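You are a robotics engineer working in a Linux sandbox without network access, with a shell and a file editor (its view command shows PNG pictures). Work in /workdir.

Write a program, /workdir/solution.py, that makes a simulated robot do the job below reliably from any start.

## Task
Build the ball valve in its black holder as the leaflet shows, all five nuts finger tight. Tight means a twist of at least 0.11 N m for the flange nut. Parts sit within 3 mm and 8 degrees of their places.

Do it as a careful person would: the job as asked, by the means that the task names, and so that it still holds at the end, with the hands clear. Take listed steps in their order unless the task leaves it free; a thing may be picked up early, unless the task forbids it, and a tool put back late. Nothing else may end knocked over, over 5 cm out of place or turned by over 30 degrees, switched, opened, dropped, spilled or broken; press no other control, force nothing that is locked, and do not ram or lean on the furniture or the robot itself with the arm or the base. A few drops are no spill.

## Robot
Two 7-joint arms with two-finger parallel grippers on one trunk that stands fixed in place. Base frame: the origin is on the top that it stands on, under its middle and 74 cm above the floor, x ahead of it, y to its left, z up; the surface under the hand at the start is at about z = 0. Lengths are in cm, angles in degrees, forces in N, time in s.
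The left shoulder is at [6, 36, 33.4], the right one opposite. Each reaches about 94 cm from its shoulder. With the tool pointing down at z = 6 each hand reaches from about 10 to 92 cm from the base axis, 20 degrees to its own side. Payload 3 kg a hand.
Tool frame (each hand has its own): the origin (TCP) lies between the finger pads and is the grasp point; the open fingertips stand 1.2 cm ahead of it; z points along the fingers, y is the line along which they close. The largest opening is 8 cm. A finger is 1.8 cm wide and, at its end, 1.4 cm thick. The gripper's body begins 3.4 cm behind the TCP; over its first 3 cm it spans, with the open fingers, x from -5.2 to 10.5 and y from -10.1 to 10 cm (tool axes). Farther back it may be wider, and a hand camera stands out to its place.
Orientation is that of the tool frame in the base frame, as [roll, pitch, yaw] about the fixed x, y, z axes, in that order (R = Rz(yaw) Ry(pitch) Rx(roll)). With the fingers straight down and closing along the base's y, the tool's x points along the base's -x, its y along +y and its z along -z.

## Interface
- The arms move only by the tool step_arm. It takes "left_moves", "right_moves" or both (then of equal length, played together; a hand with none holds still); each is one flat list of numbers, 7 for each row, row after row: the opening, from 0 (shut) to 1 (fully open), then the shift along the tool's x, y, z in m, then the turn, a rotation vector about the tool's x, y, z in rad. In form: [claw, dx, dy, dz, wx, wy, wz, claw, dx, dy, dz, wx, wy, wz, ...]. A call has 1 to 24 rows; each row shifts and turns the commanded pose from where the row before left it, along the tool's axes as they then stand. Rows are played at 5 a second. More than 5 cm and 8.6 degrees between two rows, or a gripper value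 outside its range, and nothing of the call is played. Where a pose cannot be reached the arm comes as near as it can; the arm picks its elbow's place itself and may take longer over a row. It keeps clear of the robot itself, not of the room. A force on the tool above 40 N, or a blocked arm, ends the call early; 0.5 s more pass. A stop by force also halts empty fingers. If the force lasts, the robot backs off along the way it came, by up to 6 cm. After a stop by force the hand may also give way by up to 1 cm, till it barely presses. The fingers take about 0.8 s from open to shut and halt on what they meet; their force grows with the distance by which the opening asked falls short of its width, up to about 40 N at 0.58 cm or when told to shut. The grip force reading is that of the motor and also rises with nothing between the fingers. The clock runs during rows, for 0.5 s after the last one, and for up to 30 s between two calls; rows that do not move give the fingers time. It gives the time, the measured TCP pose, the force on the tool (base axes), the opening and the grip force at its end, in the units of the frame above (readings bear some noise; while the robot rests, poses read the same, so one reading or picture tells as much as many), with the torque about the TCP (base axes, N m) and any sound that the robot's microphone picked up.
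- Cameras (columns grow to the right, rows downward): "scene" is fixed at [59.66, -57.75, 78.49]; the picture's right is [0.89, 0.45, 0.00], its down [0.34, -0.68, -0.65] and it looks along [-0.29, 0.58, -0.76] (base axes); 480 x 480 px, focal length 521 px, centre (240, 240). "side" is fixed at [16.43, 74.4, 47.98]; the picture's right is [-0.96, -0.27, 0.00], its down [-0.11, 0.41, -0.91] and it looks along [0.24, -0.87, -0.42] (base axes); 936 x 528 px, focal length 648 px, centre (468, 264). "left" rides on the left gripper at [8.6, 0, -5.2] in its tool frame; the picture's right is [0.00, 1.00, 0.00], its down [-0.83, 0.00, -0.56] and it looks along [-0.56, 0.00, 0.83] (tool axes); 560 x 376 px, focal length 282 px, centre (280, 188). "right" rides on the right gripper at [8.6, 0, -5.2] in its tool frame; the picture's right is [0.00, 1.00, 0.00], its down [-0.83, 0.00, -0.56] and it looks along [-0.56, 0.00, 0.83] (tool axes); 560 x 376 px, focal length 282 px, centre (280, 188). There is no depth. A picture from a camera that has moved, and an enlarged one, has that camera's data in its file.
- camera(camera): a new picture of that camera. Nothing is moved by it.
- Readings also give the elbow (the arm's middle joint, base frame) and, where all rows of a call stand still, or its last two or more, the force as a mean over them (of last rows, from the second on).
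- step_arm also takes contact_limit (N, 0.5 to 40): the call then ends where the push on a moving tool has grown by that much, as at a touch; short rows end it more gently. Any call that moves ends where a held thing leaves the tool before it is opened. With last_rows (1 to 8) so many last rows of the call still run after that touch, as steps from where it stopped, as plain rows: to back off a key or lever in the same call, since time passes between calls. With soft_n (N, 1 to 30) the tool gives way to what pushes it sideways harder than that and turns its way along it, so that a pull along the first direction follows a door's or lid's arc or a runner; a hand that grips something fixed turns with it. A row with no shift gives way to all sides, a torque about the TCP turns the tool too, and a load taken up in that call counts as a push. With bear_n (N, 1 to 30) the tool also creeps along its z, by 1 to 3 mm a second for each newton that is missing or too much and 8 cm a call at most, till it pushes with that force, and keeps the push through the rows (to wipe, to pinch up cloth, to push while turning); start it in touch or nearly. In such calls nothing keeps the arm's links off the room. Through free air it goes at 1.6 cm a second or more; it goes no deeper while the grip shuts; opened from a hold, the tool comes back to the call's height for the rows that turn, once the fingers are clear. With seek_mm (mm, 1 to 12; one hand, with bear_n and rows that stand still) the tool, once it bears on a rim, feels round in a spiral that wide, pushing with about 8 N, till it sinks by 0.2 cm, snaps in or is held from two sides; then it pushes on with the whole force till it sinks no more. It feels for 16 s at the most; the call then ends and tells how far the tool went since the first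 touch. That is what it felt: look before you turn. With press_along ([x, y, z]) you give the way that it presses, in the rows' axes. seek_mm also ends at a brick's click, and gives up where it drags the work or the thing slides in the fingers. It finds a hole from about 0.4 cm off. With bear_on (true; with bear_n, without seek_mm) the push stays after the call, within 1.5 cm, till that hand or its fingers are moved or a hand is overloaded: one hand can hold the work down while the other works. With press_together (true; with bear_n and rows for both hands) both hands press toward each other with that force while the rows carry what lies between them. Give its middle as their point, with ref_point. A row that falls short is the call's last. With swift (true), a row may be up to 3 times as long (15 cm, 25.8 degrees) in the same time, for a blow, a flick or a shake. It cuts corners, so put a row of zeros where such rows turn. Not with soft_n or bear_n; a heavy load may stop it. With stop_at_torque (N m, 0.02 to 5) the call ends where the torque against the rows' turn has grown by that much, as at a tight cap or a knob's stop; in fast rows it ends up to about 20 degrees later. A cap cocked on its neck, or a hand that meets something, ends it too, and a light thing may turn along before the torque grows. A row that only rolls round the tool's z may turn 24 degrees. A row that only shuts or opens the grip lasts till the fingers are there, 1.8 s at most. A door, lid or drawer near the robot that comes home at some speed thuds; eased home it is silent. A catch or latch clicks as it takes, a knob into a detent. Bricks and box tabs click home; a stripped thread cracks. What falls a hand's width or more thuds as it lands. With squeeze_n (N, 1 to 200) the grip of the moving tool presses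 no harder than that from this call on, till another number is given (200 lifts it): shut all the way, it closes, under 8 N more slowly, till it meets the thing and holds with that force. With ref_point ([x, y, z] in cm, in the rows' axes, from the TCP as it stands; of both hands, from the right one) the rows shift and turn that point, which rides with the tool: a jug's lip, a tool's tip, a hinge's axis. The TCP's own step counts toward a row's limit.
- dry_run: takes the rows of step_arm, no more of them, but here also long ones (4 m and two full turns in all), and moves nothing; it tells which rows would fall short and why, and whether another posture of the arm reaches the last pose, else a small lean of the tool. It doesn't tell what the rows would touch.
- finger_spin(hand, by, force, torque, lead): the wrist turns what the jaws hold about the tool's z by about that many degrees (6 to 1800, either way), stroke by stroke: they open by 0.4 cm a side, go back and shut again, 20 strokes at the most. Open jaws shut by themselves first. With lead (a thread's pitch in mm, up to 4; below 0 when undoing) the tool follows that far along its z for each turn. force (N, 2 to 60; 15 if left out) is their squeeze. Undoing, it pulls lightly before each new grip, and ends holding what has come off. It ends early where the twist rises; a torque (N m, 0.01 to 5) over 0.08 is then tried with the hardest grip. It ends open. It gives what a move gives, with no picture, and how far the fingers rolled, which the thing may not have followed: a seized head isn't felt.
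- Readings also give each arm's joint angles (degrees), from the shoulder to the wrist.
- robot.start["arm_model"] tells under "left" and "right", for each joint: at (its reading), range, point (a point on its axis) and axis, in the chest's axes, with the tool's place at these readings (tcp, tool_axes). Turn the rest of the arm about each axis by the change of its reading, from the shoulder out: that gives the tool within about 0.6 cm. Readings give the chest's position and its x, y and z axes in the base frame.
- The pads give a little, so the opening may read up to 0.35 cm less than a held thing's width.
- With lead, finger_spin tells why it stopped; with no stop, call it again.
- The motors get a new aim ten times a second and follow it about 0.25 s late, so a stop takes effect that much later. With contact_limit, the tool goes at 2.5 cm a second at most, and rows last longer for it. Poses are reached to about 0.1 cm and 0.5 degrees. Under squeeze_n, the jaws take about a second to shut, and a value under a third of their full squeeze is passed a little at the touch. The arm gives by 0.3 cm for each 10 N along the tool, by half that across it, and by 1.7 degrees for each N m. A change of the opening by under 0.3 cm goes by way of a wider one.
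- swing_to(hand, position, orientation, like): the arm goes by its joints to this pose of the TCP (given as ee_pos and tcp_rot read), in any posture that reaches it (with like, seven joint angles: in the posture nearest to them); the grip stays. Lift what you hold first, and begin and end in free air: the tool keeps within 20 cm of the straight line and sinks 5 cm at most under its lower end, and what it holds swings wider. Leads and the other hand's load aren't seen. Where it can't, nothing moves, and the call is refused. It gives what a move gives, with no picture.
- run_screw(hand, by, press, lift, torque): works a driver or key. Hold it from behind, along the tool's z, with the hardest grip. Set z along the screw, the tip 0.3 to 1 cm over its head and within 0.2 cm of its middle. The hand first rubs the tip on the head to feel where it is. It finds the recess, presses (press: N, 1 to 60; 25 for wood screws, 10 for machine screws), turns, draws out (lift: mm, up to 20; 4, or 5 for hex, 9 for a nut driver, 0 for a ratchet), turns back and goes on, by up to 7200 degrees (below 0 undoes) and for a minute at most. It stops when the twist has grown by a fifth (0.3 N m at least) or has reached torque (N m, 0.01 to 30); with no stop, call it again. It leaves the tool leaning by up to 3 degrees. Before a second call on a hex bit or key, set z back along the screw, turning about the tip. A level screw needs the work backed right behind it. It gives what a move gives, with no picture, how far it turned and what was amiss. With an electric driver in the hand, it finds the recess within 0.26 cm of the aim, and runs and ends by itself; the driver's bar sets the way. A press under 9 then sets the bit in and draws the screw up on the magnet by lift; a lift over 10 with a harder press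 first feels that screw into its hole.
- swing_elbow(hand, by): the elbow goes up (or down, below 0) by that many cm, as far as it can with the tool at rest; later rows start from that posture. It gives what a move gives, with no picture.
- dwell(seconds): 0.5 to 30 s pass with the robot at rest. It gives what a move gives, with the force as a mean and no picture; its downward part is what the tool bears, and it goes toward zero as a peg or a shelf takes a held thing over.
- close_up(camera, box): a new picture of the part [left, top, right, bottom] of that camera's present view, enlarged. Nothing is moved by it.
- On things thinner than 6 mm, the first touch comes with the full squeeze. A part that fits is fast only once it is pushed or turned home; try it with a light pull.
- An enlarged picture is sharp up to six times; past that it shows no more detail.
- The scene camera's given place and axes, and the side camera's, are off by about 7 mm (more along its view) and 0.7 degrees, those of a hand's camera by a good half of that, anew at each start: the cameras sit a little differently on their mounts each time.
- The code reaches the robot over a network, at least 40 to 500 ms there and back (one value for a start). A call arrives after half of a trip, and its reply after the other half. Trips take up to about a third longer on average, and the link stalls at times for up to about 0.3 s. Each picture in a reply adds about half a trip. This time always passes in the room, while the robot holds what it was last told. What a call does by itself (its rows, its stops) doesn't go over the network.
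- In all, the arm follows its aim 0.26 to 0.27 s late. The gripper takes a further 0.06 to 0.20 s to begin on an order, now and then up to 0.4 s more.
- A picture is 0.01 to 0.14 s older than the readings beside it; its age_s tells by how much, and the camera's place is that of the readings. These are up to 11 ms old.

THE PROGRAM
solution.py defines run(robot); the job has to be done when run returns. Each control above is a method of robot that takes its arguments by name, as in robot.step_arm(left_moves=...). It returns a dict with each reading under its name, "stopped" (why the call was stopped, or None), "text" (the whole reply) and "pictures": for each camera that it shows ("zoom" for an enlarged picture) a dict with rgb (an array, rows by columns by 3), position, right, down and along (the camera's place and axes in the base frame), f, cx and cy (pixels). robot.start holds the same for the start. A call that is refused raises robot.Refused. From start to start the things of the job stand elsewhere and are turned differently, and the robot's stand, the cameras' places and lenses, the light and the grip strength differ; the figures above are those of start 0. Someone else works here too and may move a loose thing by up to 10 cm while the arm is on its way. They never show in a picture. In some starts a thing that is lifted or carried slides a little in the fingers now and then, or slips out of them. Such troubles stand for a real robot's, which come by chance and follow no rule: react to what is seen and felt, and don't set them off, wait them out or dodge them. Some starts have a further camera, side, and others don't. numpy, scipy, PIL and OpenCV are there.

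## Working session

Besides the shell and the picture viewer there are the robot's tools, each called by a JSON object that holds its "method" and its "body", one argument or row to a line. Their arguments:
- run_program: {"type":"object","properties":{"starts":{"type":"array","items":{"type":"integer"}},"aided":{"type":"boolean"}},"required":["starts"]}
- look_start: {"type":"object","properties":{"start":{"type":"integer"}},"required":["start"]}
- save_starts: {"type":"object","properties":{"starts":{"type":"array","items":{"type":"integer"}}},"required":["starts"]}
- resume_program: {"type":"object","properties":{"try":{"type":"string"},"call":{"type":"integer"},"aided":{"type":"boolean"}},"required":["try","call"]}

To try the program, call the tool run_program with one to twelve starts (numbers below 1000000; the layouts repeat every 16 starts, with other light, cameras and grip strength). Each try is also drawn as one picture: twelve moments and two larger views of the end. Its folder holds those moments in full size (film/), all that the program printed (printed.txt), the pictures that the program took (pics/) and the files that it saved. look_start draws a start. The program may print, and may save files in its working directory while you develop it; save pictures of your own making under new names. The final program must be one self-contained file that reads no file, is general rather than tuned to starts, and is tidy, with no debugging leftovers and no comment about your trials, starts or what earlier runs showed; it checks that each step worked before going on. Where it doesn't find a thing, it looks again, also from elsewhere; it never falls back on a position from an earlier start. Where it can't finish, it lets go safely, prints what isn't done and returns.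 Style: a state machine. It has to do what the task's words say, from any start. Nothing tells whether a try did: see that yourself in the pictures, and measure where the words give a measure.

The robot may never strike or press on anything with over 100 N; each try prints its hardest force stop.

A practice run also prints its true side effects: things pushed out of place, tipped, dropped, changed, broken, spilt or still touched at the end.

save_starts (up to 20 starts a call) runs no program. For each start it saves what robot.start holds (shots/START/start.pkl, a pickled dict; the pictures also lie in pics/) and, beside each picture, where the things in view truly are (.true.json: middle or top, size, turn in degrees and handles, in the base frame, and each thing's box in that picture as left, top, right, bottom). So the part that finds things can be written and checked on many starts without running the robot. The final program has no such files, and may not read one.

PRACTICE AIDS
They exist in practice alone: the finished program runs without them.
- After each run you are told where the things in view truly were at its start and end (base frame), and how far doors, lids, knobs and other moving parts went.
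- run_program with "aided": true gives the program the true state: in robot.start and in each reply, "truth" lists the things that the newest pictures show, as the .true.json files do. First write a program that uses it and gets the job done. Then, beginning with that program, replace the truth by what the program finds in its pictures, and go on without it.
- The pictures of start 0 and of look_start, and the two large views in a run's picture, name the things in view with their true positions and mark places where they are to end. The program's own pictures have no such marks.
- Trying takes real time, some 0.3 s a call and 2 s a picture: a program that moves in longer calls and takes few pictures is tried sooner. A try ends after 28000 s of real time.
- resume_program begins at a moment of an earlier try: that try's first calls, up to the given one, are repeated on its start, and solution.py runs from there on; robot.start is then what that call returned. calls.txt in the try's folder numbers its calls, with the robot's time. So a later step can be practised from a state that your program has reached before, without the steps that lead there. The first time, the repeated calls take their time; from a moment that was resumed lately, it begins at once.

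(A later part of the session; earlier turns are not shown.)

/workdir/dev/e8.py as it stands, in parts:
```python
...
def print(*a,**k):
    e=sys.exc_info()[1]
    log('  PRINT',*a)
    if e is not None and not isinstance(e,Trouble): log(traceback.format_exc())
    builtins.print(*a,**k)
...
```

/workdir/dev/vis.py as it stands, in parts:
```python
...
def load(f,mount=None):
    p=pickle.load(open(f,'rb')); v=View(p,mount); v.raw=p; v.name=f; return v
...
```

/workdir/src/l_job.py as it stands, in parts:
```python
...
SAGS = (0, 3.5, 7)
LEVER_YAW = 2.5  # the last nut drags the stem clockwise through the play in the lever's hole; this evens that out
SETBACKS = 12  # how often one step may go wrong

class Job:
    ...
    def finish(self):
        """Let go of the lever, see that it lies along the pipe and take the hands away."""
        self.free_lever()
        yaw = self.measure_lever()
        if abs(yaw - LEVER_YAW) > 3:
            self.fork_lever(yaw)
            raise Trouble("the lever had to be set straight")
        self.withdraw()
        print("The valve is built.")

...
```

{"method": "run_program", "body": {
  "starts": [225,230,224,229,231,232,239,238]
}}

```text
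start 225: the program ran to its end; ended at 2258 s after 1005 calls; force stops 0; side effects: none; picture: runs/035_start225/film.png
truly, at the start (base frame, cm): valve seat middle [29.5, 27.5, 2.7], turned -90.0 degrees; valve seat middle [29.5, 34.0, 2.7], turned -90.0 degrees; valve ball middle [31.7, 46.7, 6.6], turned -8.0 degrees; thrust washer middle [37.0, 27.5, 1.8], turned -90.0 degrees; bonnet gasket middle [40.5, 37.6, 1.8], turned -92.0 degrees; valve bonnet middle [24.0, -24.9, 2.3], turned -178.0 degrees; packing ring middle [39.9, -1.1, 1.0], turned -6.0 degrees; gland bush middle [42.7, -5.4, 1.4], turned -178.0 degrees; valve lever middle [43.7, -17.3, 2.1], turned -96.0 degrees; steel washer middle [44.8, 29.4, 0.9], turned -88.0 degrees; flange nut middle [20.7, 17.2, 0.6], turned -172.0 degrees; flange nut middle [50.4, -25.4, 0.6], turned 171.0 degrees; flange nut middle [34.5, -15.8, 1.4], turned 73.0 degrees; flange nut middle [17.0, -29.0, 0.6], turned -19.0 degrees; flange nut middle [49.0, -3.1, 0.8], turned 176.0 degrees; leaflet middle [59.6, 20.9, 13.3], turned -89.0 degrees
truly, at the end (base frame, cm): valve seat middle [36.0, 12.9, 4.0], turned -90.0 degrees; valve seat middle [36.0, 9.0, 4.0], turned -90.0 degrees; valve ball middle [36.0, 10.9, 7.4], turned -93.0 degrees; thrust washer middle [36.0, 10.9, 6.1], turned -103.0 degrees; bonnet gasket middle [36.1, 11.0, 6.4], turned -90.0 degrees; valve bonnet middle [36.0, 10.9, 8.1], turned -90.0 degrees; packing ring middle [36.1, 10.9, 8.8], turned -23.0 degrees; gland bush middle [36.0, 10.9, 9.9], turned -148.0 degrees; valve lever middle [36.2, 5.9, 11.0], turned -88.0 degrees; steel washer middle [36.0, 10.8, 11.7], turned -118.0 degrees; flange nut middle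 [34.1, 7.5, 8.0], turned 165.0 degrees; flange nut middle [34.1, 14.5, 8.0], turned -71.0 degrees; flange nut middle [37.9, 14.5, 8.0], turned 109.0 degrees; flange nut middle [37.9, 7.5, 8.0], turned -73.0 degrees; flange nut middle [36.0, 10.8, 12.4], turned -97.0 degrees
The valve is built.

start 230: the program ran to its end; ended at 2050 s after 1060 calls; force stops 0; side effects: none; picture: runs/035_start230/film.png
truly, at the start (base frame, cm): valve seat middle [24.5, 22.5, 2.7], turned -90.0 degrees; valve seat middle [24.5, 29.0, 2.7], turned -90.0 degrees; valve ball middle [35.9, 42.3, 6.6], turned -125.0 degrees; thrust washer middle [32.0, 22.5, 1.8], turned -90.0 degrees; bonnet gasket middle [34.9, 30.6, 1.5], turned -89.0 degrees; valve bonnet middle [12.9, 5.5, 1.6], turned -169.0 degrees; packing ring middle [37.8, -31.9, 1.2], turned 52.0 degrees; gland bush middle [37.6, -3.6, 0.6], turned -41.0 degrees; valve lever middle [36.7, -21.4, 1.7], turned -82.0 degrees; steel washer middle [36.7, 22.2, 0.9], turned -95.0 degrees; flange nut middle [33.2, 17.3, 0.8], turned -10.0 degrees; flange nut middle [12.5, -5.9, 0.6], turned -158.0 degrees; flange nut middle [27.8, -33.2, 1.0], turned -112.0 degrees; flange nut middle [18.8, -6.4, 1.0], turned 62.0 degrees; flange nut middle [23.3, -15.3, 1.4], turned 132.0 degrees; leaflet middle [58.6, 0.0, 13.3], turned -92.0 degrees
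truly, at the end (base frame, cm): valve seat middle [31.0, 8.0, 4.0], turned -90.0 degrees; valve seat middle [31.0, 4.1, 4.0], turned -90.0 degrees; valve ball middle [31.0, 5.9, 7.4], turned 90.0 degrees; thrust washer middle [31.0, 5.9, 6.1], turned -125.0 degrees; bonnet gasket middle [30.9, 6.0, 6.4], turned -90.0 degrees; valve bonnet middle [31.0, 6.0, 8.1], turned 90.0 degrees; packing ring middle [31.0, 5.9, 8.8], turned 148.0 degrees; gland bush middle [31.0, 5.9, 9.9], turned -32.0 degrees; valve lever middle [31.2, 0.9, 11.0], turned -88.0 degrees; steel washer middle [30.9, 5.9, 11.7], turned -133.0 degrees; flange nut middle [32.9, 9.5, 8.0], turned -132.0 degrees; flange nut middle [29.1, 9.5, 8.0], turned -131.0 degrees; flange nut middle [29.1, 2.5, 8.0], turned 44.0 degrees; flange nut middle [31.0, 5.8, 12.4], turned 22.0 degrees; flange nut middle [32.9, 2.5, 8.0], turned 169.0 degrees
lever: it slipped out
The valve is built.

start 224: the program ran to its end; ended at 1946 s after 1035 calls; force stops 0; side effects: none; picture: runs/035_start224/film.png
truly, at the start (base frame, cm): valve seat middle [29.5, 17.5, 2.7], turned -90.0 degrees; valve seat middle [29.5, 24.0, 2.7], turned -90.0 degrees; valve ball middle [22.2, 5.1, 5.8], turned 38.0 degrees; thrust washer middle [37.0, 17.5, 1.8], turned -90.0 degrees; bonnet gasket middle [41.9, 25.3, 1.5], turned -91.0 degrees; valve bonnet middle [9.1, -20.8, 1.6], turned -77.0 degrees; packing ring middle [45.0, 2.1, 0.4], turned -151.0 degrees; gland bush middle [16.8, -23.5, 0.6], turned -166.0 degrees; valve lever middle [36.1, -20.2, 1.6], turned -101.0 degrees; steel washer middle [43.5, 17.5, 1.7], turned -90.0 degrees; flange nut middle [18.3, -0.9, 0.6], turned -80.0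 degrees; flange nut middle [35.0, -9.3, 0.6], turned 123.0 degrees; flange nut middle [62.0, -22.3, 0.6], turned -164.0 degrees; flange nut middle [44.1, -5.6, 0.6], turned -36.0 degrees; flange nut middle [39.2, -35.1, 1.4], turned -19.0 degrees; leaflet middle [62.1, 5.6, 13.3], turned -96.0 degrees
truly, at the end (base frame, cm): valve seat middle [36.0, 2.9, 4.0], turned -90.0 degrees; valve seat middle [36.0, -0.9, 4.0], turned -90.0 degrees; valve ball middle [36.0, 0.9, 7.4], turned 88.0 degrees; thrust washer middle [36.0, 0.9, 6.1], turned -126.0 degrees; bonnet gasket middle [36.0, 0.9, 6.4], turned -90.0 degrees; valve bonnet middle [36.0, 0.9, 8.1], turned -90.0 degrees; packing ring middle [36.0, 0.9, 8.8], turned -147.0 degrees; gland bush middle [36.0, 0.9, 9.9], turned -122.0 degrees; valve lever middle [36.2, -4.1, 11.0], turned -87.0 degrees; steel washer middle [36.0, 0.8, 11.7], turned -117.0 degrees; flange nut middle [37.9, 4.5, 8.0], turned -132.0 degrees; flange nut middle [37.9, -2.5, 8.0], turned 108.0 degrees; flange nut middle [34.1, -2.5, 8.0], turned 165.0 degrees; flange nut middle [34.1, 4.5, 8.0], turned 46.0 degrees; flange nut middle [36.0, 0.8, 12.4], turned -37.0 degrees
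gland bush: it has moved
The valve is built.

start 229: the program ran to its end; ended at 2282 s after 1213 calls; force stops 0; side effects: none; picture: runs/035_start229/film.png
truly, at the start (base frame, cm): valve seat middle [29.5, 27.5, 2.7], turned -90.0 degrees; valve seat middle [29.5, 34.0, 2.7], turned -90.0 degrees; valve ball middle [29.4, 45.9, 6.6], turned -176.0 degrees; thrust washer middle [37.0, 27.5, 1.8], turned -90.0 degrees; bonnet gasket middle [40.5, 37.3, 1.8], turned -65.0 degrees; valve bonnet middle [22.0, 19.5, 2.0], turned 75.0 degrees; packing ring middle [44.6, 3.0, 0.4], turned 110.0 degrees; gland bush middle [21.6, -19.7, 0.6], turned -174.0 degrees; valve lever middle [33.4, -18.5, 1.3], turned -63.0 degrees; steel washer middle [43.2, 29.2, 0.9], turned -97.0 degrees; flange nut middle [36.2, -0.2, 0.8], turned -3.0 degrees; flange nut middle [52.7, -13.1, 0.6], turned -124.0 degrees; flange nut middle [27.7, -7.1, 1.4], turned 33.0 degrees; flange nut middle [26.5, 8.1, 0.6], turned -134.0 degrees; flange nut middle [49.3, -14.4, 0.8], turned 168.0 degrees; leaflet middle [59.4, 12.4, 13.3], turned -91.0 degrees
truly, at the end (base frame, cm): valve seat middle [36.1, 12.9, 4.0], turned -90.0 degrees; valve seat middle [36.1, 9.0, 4.0], turned -91.0 degrees; valve ball middle [36.0, 10.9, 7.4], turned -92.0 degrees; thrust washer middle [36.1, 10.8, 6.1], turned -142.0 degrees; bonnet gasket middle [36.0, 10.9, 6.4], turned -90.0 degrees; valve bonnet middle [36.0, 10.9, 8.1], turned 90.0 degrees; packing ring middle [36.1, 10.9, 8.8], turned 130.0 degrees; gland bush middle [36.1, 10.8, 9.9], turned -105.0 degrees; valve lever middle [36.2, 5.9, 11.0], turned -88.0 degrees; steel washer middle [36.0, 10.8, 11.7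], turned -147.0 degrees; flange nut middle [37.9, 7.5, 8.0], turned -12.0 degrees; flange nut middle [37.9, 14.5, 8.0], turned -10.0 degrees; flange nut middle [34.1, 7.5, 8.0], turned 45.0 degrees; flange nut middle [34.1, 14.5, 8.0], turned 168.0 degrees; flange nut middle [36.0, 10.8, 12.4], turned 84.0 degrees
The valve is built.

start 231: the program ran to its end; ended at 2003 s after 1099 calls; force stops 0; side effects: none; picture: runs/035_start231/film.png
truly, at the start (base frame, cm): valve seat middle [24.5, 22.5, 2.7], turned -90.0 degrees; valve seat middle [24.5, 29.0, 2.7], turned -90.0 degrees; valve ball middle [10.6, 22.7, 5.8], turned 83.0 degrees; thrust washer middle [32.0, 22.5, 1.8], turned -90.0 degrees; bonnet gasket middle [37.6, 35.7, 1.5], turned -88.0 degrees; valve bonnet middle [10.7, 9.8, 1.6], turned 27.0 degrees; packing ring middle [46.1, -26.5, 0.4], turned 80.0 degrees; gland bush middle [41.3, -36.1, 0.6], turned 121.0 degrees; valve lever middle [40.0, -18.4, 1.9], turned -89.0 degrees; steel washer middle [31.9, 26.7, 0.9], turned -95.0 degrees; flange nut middle [21.2, -19.8, 1.4], turned -167.0 degrees; flange nut middle [42.3, 1.6, 0.6], turned 3.0 degrees; flange nut middle [21.7, 7.5, 0.6], turned -117.0 degrees; flange nut middle [50.2, -25.2, 0.6], turned 134.0 degrees; flange nut middle [21.7, 1.6, 0.6], turned 100.0 degrees; leaflet middle [57.6, 3.3, 13.3], turned -95.0 degrees
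truly, at the end (base frame, cm): valve seat middle [30.9, 7.9, 4.0], turned -90.0 degrees; valve seat middle [31.0, 4.1, 4.0], turned -90.0 degrees; valve ball middle [30.9, 5.9, 7.4], turned 88.0 degrees; thrust washer middle [31.0, 6.0, 6.1], turned -81.0 degrees; bonnet gasket middle [30.9, 6.0, 6.4], turned 90.0 degrees; valve bonnet middle [30.9, 6.0, 8.1], turned -90.0 degrees; packing ring middle [30.9, 6.0, 8.8], turned 121.0 degrees; gland bush middle [30.9, 5.9, 9.9], turned -170.0 degrees; valve lever middle [31.1, 0.9, 11.0], turned -87.0 degrees; steel washer middle [30.9, 5.9, 11.7], turned -139.0 degrees; flange nut middle [32.9, 9.5, 8.0], turned -71.0 degrees; flange nut middle [32.9, 2.5, 8.0], turned -12.0 degrees; flange nut middle [30.9, 5.8, 12.4], turned -158.0 degrees; flange nut middle [29.1, 9.5, 8.0], turned 169.0 degrees; flange nut middle [29.1, 2.5, 8.0], turned 108.0 degrees
gasket: it has moved
lever: the grip missed
The valve is built.

start 232: the program ran to its end; ended at 1944 s after 949 calls; force stops 0; side effects: none; picture: runs/035_start232/film.png
truly, at the start (base frame, cm): valve seat middle [29.5, 17.5, 2.7], turned -90.0 degrees; valve seat middle [29.5, 24.0, 2.7], turned -90.0 degrees; valve ball middle [15.3, 13.8, 5.8], turned -77.0 degrees; thrust washer middle [37.0, 17.5, 1.8], turned -90.0 degrees; bonnet gasket middle [40.1, 27.4, 1.8], turned -53.0 degrees; valve bonnet middle [7.6, -17.6, 1.6], turned -115.0 degrees; packing ring middle [53.7, -15.8, 0.4], turned -102.0 degrees; gland bush middle [40.5, -21.6, 1.4], turned 151.0 degrees; valve lever middle [34.2, -26.0, 1.3], turned -103.0 degrees; steel washer middle [42.0, 18.5, 0.9], turned -117.0 degrees; flange nut middle [44.3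, 11.4, 0.6], turned 142.0 degrees; flange nut middle [32.7, -37.4, 1.4], turned -126.0 degrees; flange nut middle [16.6, -1.5, 0.6], turned -107.0 degrees; flange nut middle [28.7, -25.4, 1.4], turned -132.0 degrees; flange nut middle [34.3, -15.9, 1.4], turned 102.0 degrees; leaflet middle [60.2, 12.3, 13.3], turned -96.0 degrees
truly, at the end (base frame, cm): valve seat middle [36.0, 2.9, 4.0], turned -90.0 degrees; valve seat middle [36.0, -0.9, 4.0], turned -90.0 degrees; valve ball middle [36.0, 1.0, 7.4], turned -92.0 degrees; thrust washer middle [36.0, 1.0, 6.0], turned -127.0 degrees; bonnet gasket middle [36.0, 1.1, 6.4], turned -90.0 degrees; valve bonnet middle [36.0, 1.1, 8.1], turned -90.0 degrees; packing ring middle [36.0, 1.0, 8.8], turned -61.0 degrees; gland bush middle [36.0, 1.0, 9.9], turned -157.0 degrees; valve lever middle [36.2, -4.0, 11.1], turned -88.0 degrees; steel washer middle [35.9, 1.0, 11.7], turned -85.0 degrees; flange nut middle [34.1, 4.5, 8.0], turned 108.0 degrees; flange nut middle [37.9, 4.5, 8.0], turned -12.0 degrees; flange nut middle [34.1, -2.5, 8.0], turned -74.0 degrees; flange nut middle [36.0, 1.0, 12.4], turned -157.0 degrees; flange nut middle [37.9, -2.5, 8.0], turned 168.0 degrees
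The valve is built.

start 239: the program ran to its end; ended at 2413 s after 1084 calls; force stops 0; side effects: none; picture: runs/035_start239/film.png
truly, at the start (base frame, cm): valve seat middle [15.6, -2.1, 2.7], turned -45.0 degrees; valve seat middle [11.0, 2.5, 2.7], turned -45.0 degrees; valve ball middle [2.1, -14.9, 5.8], turned -33.0 degrees; thrust washer middle [20.9, 3.2, 1.8], turned -45.0 degrees; bonnet gasket middle [12.8, 16.6, 1.5], turned -48.0 degrees; valve bonnet middle [16.8, -13.9, 1.6], turned 68.0 degrees; packing ring middle [28.2, -22.7, 0.4], turned 170.0 degrees; gland bush middle [40.7, -15.9, 0.6], turned -154.0 degrees; valve lever middle [52.3, -23.6, 1.3], turned -42.0 degrees; steel washer middle [21.3, 9.2, 0.9], turned -34.0 degrees; flange nut middle [56.4, -47.6, 0.6], turned 121.0 degrees; flange nut middle [49.9, -34.9, 1.4], turned 51.0 degrees; flange nut middle [41.6, -47.2, 0.6], turned -110.0 degrees; flange nut middle [43.3, -22.6, 1.4], turned -26.0 degrees; flange nut middle [29.6, -36.6, 0.6], turned 79.0 degrees; leaflet middle [52.0, 4.3, 13.3], turned -45.0 degrees
truly, at the end (base frame, cm): valve seat middle [30.5, -7.9, 4.0], turned -45.0 degrees; valve seat middle [33.2, -10.6, 4.0], turned -45.0 degrees; valve ball middle [32.0, -9.2, 7.4], turned 132.0 degrees; thrust washer middle [31.9, -9.3, 6.1], turned -60.0 degrees; bonnet gasket middle [31.9, -9.3, 6.4], turned -45.0 degrees; valve bonnet middle [31.9, -9.2, 8.1], turned 135.0 degrees; packing ring middle [32.0, -9.2, 8.8], turned -168.0 degrees; gland bush middle [32.0, -9.2, 9.9], turned -173.0 degrees; valve lever middle [35.6, -12.7, 11.0], turned -43.0 degrees; steel washer middle [32.1, -9.2, 11.7], turned -82.0 degrees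; flange nut middle [28.0, -8.1, 8.0], turned 153.0 degrees; flange nut middle [32.1, -9.3, 12.4], turned -112.0 degrees; flange nut middle [30.7, -5.4, 8.0], turned 34.0 degrees; flange nut middle [35.7, -10.3, 8.0], turned 33.0 degrees; flange nut middle [33.0, -13.0, 8.0], turned 33.0 degrees
nut: it has moved
The valve is built.

start 238: the program ran to its end; ended at 1939 s after 966 calls; force stops 0; side effects: none; picture: runs/035_start238/film.png
truly, at the start (base frame, cm): valve seat middle [29.5, 27.5, 2.7], turned -90.0 degrees; valve seat middle [29.5, 34.0, 2.7], turned -90.0 degrees; valve ball middle [35.7, 45.8, 6.6], turned 92.0 degrees; thrust washer middle [37.0, 27.5, 1.8], turned -90.0 degrees; bonnet gasket middle [37.9, 37.3, 1.6], turned -91.0 degrees; valve bonnet middle [20.6, 7.5, 1.6], turned 121.0 degrees; packing ring middle [27.1, -14.9, 1.2], turned 71.0 degrees; gland bush middle [33.5, -32.9, 0.6], turned -69.0 degrees; valve lever middle [33.4, -13.0, 1.3], turned -74.0 degrees; steel washer middle [41.5, 30.0, 0.9], turned -84.0 degrees; flange nut middle [46.6, 9.7, 0.6], turned -125.0 degrees; flange nut middle [56.6, -10.0, 0.6], turned 111.0 degrees; flange nut middle [47.6, -35.7, 0.6], turned -136.0 degrees; flange nut middle [35.8, -2.4, 1.4], turned 153.0 degrees; flange nut middle [48.7, -2.0, 0.8], turned -89.0 degrees; leaflet middle [62.6, 15.3, 13.3], turned -90.0 degrees
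truly, at the end (base frame, cm): valve seat middle [36.0, 12.9, 4.0], turned -90.0 degrees; valve seat middle [36.1, 9.1, 4.0], turned -90.0 degrees; valve ball middle [36.0, 11.0, 7.4], turned 88.0 degrees; thrust washer middle [36.0, 10.9, 6.1], turned -80.0 degrees; bonnet gasket middle [36.0, 11.0, 6.4], turned -90.0 degrees; valve bonnet middle [36.0, 11.0, 8.1], turned 90.0 degrees; packing ring middle [36.1, 11.0, 8.8], turned 134.0 degrees; gland bush middle [36.1, 11.0, 9.9], turned -116.0 degrees; valve lever middle [36.2, 6.0, 11.0], turned -88.0 degrees; steel washer middle [36.1, 10.9, 11.7], turned -112.0 degrees; flange nut middle [34.1, 14.5, 8.0], turned 170.0 degrees; flange nut middle [34.1, 7.5, 8.0], turned 109.0 degrees; flange nut middle [37.9, 14.5, 8.0], turned -69.0 degrees; flange nut middle [37.9, 7.5, 8.0], turned 169.0 degrees; flange nut middle [36.1, 10.9, 12.4], turned -97.0 degrees
nut: it cannot be reached
nut: it had to be pushed clear
The valve is built.
```

```bash
cd /workdir; python3 - <<'E'
import pickle,glob,numpy as np
for r in sorted(glob.glob('runs/033_*')+glob.glob('runs/031_*')):
    if 'is built' not in open(r+'/log.txt').read(): continue
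    T=pickle.load(open(sorted(glob.glob(r+'/v*.pkl'))[-1],'rb'))['truth']
    N=[t for t in T if t['name']=='flange nut']
    st=[np.array(t['centre']) for t in N if 7.5<t['centre'][2]<8.5]
    H=[t for t in T if 'housing' in t['name']]
    c=np.array(H[0]['centre']) if H else np.mean(st,0)
    print(r[5:],'H' if H else len(st),' '.join('%s %.2f t%d'%(t['name'].split()[-1][:4],np.linalg.norm((t['centre']-c)[:2]),t['tilt']) for t in T if np.linalg.norm((t['centre']-c)[:2])<1 and 'hous' not in t['name']), [t['centre'] for t in N if t['centre'][2]>12], c.round(2))
E
```

```text
031_start106 H ball 0.10 t1 wash 0.14 t1 gask 0.00 t0 bonn 0.10 t0 ring 0.10 t0 bush 0.10 t0 wash 0.20 t1 nut 0.20 t1 [[31.0, -4.2, 12.4]] [31. -4.  5.]
031_start107 4 ball 0.10 t1 wash 0.00 t1 gask 0.10 t0 bonn 0.10 t0 ring 0.10 t0 bush 0.10 t0 wash 0.10 t1 nut 0.14 t1 [[36.1, 5.9, 12.4]] [36.  6.  8.]
031_start109 H ball 0.10 t1 wash 0.10 t1 gask 0.00 t0 bonn 0.00 t0 ring 0.00 t0 bush 0.10 t0 wash 0.10 t1 nut 0.10 t1 [[36.0, -19.1, 12.4]] [ 36. -19.   5.]
031_start97 H ball 0.10 t1 wash 0.10 t1 gask 0.10 t0 bonn 0.10 t0 ring 0.10 t0 bush 0.10 t0 wash 0.20 t1 nut 0.20 t1 [[36.0, 10.8, 12.4]] [36. 11.  5.]
031_start99 H ball 0.10 t1 wash 0.10 t1 gask 0.10 t0 bonn 0.10 t0 ring 0.10 t0 bush 0.10 t0 wash 0.22 t1 nut 0.20 t1 [[31.0, 5.8, 12.4]] [31.  6.  5.]
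033_start112 4 ball 0.14 t1 wash 0.14 t1 gask 0.10 t0 bonn 0.10 t0 ring 0.10 t0 bush 0.10 t0 wash 0.14 t1 nut 0.14 t1 [[36.1, 0.9, 12.4]] [36.  1.  8.]
033_start114 H ball 0.00 t1 wash 0.10 t1 gask 0.10 t0 bonn 0.00 t0 ring 0.00 t0 bush 0.00 t0 wash 0.10 t1 nut 0.14 t1 [[32.0, -9.3, 12.4]] [31.9 -9.2  5. ]
033_start124 H ball 0.00 t0 wash 0.00 t0 gask 0.00 t0 bonn 0.00 t0 ring 0.00 t0 bush 0.00 t0 wash 0.00 t0 nut 0.00 t0 [[36.0, 6.0, 12.4]] [36.  6.  5.]
033_start126 H ball 0.00 t1 wash 0.10 t1 gask 0.00 t0 bonn 0.00 t0 ring 0.00 t0 bush 0.00 t0 wash 0.10 t179 nut 0.10 t1 [[36.0, 10.9, 12.4]] [36. 11.  5.]
033_start127 H ball 0.00 t1 wash 0.00 t1 gask 0.00 t0 bonn 0.00 t0 ring 0.00 t0 bush 0.00 t0 wash 0.00 t1 nut 0.10 t1 [[31.8, -9.3, 12.4]] [31.8 -9.2  5. ]
033_start135 4 ball 0.10 t1 wash 0.10 t1 gask 0.00 t0 bonn 0.00 t0 ring 0.10 t0 bush 0.10 t0 wash 0.10 t1 nut 0.20 t1 [[31.0, 5.8, 12.4]] [31.  6.  8.]
```

View /workdir/runs/035_start239/film.png

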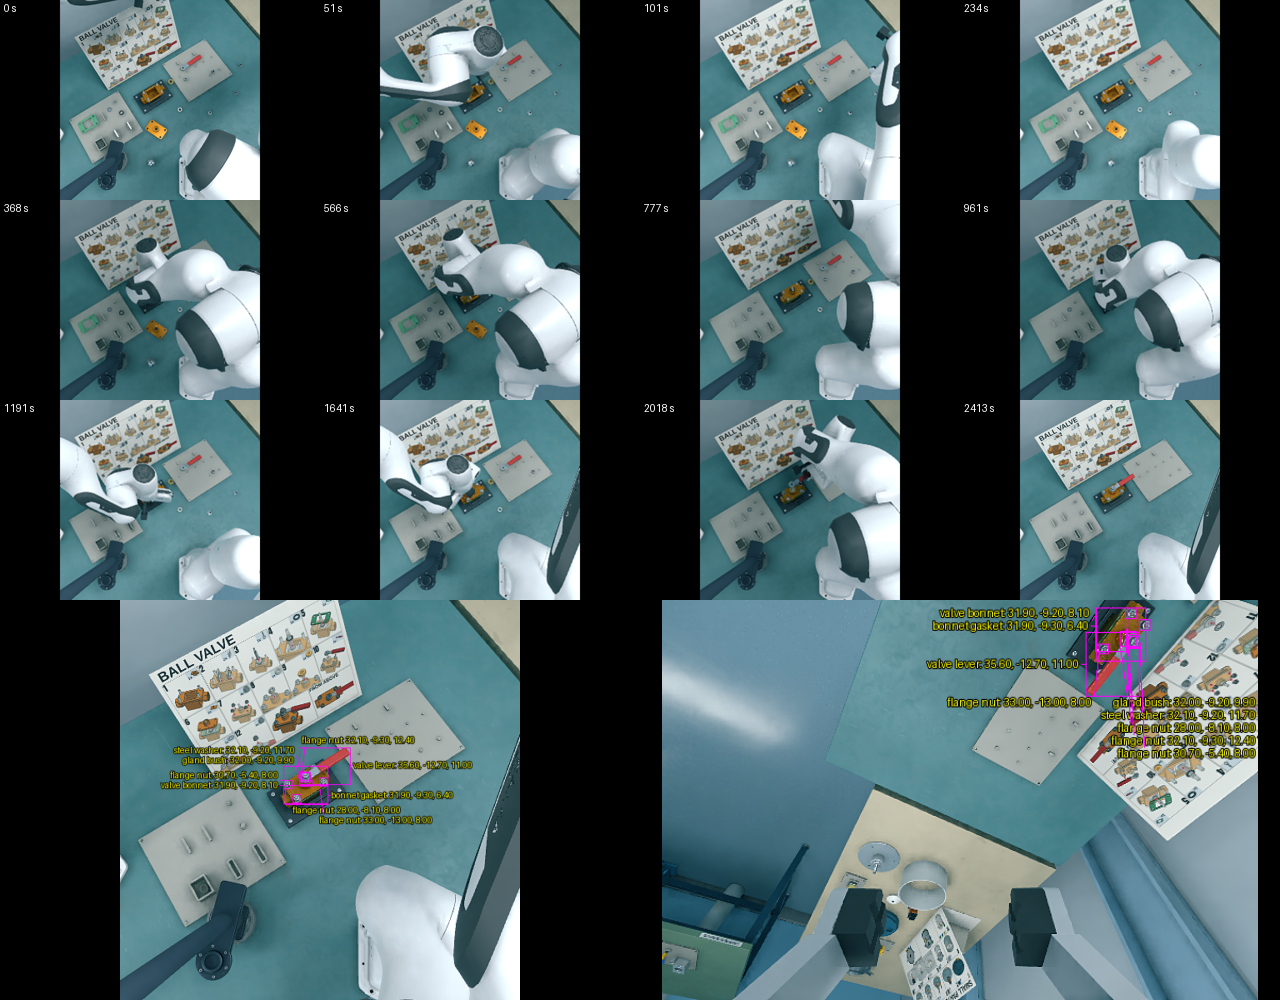

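```bash
cd /workdir; python3 - <<'E'
from dev.sub import sub
sub('src/l_job.py','''LEVER_YAW = 2.5  # the last nut drags the stem clockwise through the play in the lever's hole; this evens that out
''','''LEVER_YAW = 1.0  # where the lever is held; the last nut drags it clockwise through the play between the fingers
STRAIGHT = (-1.5, 2.0)  # the turns of the lever from the pipe that leave both it and the ball in their places
''')
sub('src/l_job.py','''        if abs(yaw - LEVER_YAW) > 3:
''','''        if not STRAIGHT[0] < yaw < STRAIGHT[1]:
''')
E
grep -h -A8 "FINISH" runs/03[13]_*/log.txt | grep "lever v" | cut -c1-170; grep -n "#" src/[a-k]*.py | sed 's/^[^#]*#/#/' | grep -v "^# ---" | cut -c1-150
```

```text
[1007 1864s]   lever v243 yaw 0.9 [ 7.46  0.14 11.02] yaw 0.9 tilt 3.7 | ball [0.1 0.  7.4] y175 t1; lever [ 5.1  0.1 11. ] y0 t1
[1149 2314s]   lever v286 yaw 1.5 [ 7.32  0.3  11.08] yaw 1.5 tilt 0.1 | ball [0.  0.1 7.4] y177 t1; lever [ 5.   0.2 11. ] y0 t1
[1011 1878s]   lever v259 yaw 1.2 [ 7.36  0.15 11.08] yaw 1.2 tilt 0.4 | ball [ 0.1 -0.   7.4] y-3 t1; lever [ 5.1  0.1 11. ] y0 t1
[995 1925s]   lever v240 yaw 3.2 [ 7.47  0.34 11.08] yaw 3.2 tilt 0.6 | ball [0.1 0.  7.4] y-2 t1; lever [ 5.1  0.2 11. ] y2 t1
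[990 1826s]   lever v229 yaw 1.8 [ 7.47  0.26 10.99] yaw 1.8 tilt 1.3 | ball [0.1 0.  7.4] y-2 t1; lever [ 5.1  0.1 11. ] y1 t1
[926 1769s]   lever v220 yaw 1.1 [ 7.38  0.21 10.9 ] yaw 1.1 tilt 2.0 | ball [0.1 0.1 7.4] y176 t1; lever [ 5.   0.2 11. ] y1 t1
[943 1843s]   lever v223 yaw 0.8 [ 7.46  0.15 11.01] yaw 0.8 tilt 1.8 | ball [0.1 0.1 7.4] y-3 t1; lever [ 5.1  0.2 11. ] y1 t1
[967 1961s]   lever v236 yaw 1.6 [ 7.27  0.23 11.18] yaw 1.6 tilt 0.4 | ball [0.  0.1 7.4] y-1 t0; lever [ 5.   0.2 11.1] y1 t0
[1057 2038s]   lever v269 yaw 2.1 [ 7.42  0.3  10.96] yaw 2.1 tilt 1.6 | ball [ 0.  -0.   7.4] y177 t1; lever [ 5.   0.2 11. ] y1 t1
[1024 2068s]   lever v231 yaw 1.6 [ 7.35  0.21 10.99] yaw 1.6 tilt 1.4 | ball [ 0.  -0.   7.4] y-3 t1; lever [ 5.   0.2 11.1] y1 t1
[1141 2693s]   lever v290 yaw 1.3 [ 7.45  0.19 10.96] yaw 1.3 tilt 1.8 | ball [ 0.1 -0.   7.4] y176 t1; lever [ 5.1  0.1 11. ] y0 t1
# The holder's frame: x along the pipe, y toward the leaflet, z = 0 on the table.
# where a fallen part may lie on it
# the levels at which washers lie on their pegs
# The leaflet's frame lies in the middle of its lower edge.
# the robot keeps out of these
# turns that leave the part looking the same
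# attitudes in which it may be found
# the share of its edges that a picture usually bears out
# how finely its edges are searched for
# the point that has to be put in place most exactly
# it is mostly seen edge-on
# small parts leave much doubt as to their height
# a seat is seen edge-on and looks the same however it tips
# the close views, once it has been examined
# the height from which a hand may swing freely over the leaflet
# joints two to seven
# the kind of each part that is still loose
# the poses of the parts that are in place, by their shapes
# spots that turned out to be nothing
# these places are worth a close look
# a bare peg looks like a small part
# a nut there is out of reach once the lever is on
# between the trunk and the arms' feet
# these drop upright from a slant
# how far a part that is hemmed in may be pushed
# degrees that a nut is turned between two grips
# half the level length and half the height of the faces that the pads meet
# how far the fingertips should reach past the centre
# pitches of the hand about the line along which the fingers close
# tilts of that line against the part
# shifts of the hand across its pads
# if not, the part may shift as the pads close, and has to be laid down and taken anew
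# the fingers close along the part's axis
# how much higher the hand has to stay so as to touch nothing
# the twist, in N m, that ends the quick strokes
# the twist that a nut is left with
# what has to do where the fingers keep slipping on the hexagon
# degrees that the hand rolls on a nut that does not turn till it bears the twist
# degrees that the nut has turned under the hardest grip
# slow strokes to come, and those that met the twist
# jammed on the way down
# the corners have forced the fingers apart
```

```bash
cd /workdir; sed -i 's/^LEVER_YAW = 1.0 /LEVER_YAW = 1.2 /' src/l_job.py; sh dev/mk.sh dev/e4.py; cat src/*.py > solution.py; python3 dev/lint.py; cp solution.py dev/final_v3.py; diff dev/final_v2.py solution.py
```

```text
[7 0s] RECOVER seat cpu 1 real 1 rss 101
[7 0s]   PRINT left: 15 sim 0 cpu 1

unused globals []
unused methods ['weight']
unknown attrs []
long lines [] 2652
2079c2079,2080
< LEVER_YAW = 2.5  # the last nut drags the stem clockwise through the play in the lever's hole; this evens that out
---
> LEVER_YAW = 1.2  # where the lever is held; the last nut drags it clockwise through the play between the fingers
> STRAIGHT = (-1.5, 2.0)  # the turns of the lever from the pipe that leave both it and the ball in their places
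2358c2359
<         if abs(yaw - LEVER_YAW) > 3:
---
>         if not STRAIGHT[0] < yaw < STRAIGHT[1]:
```

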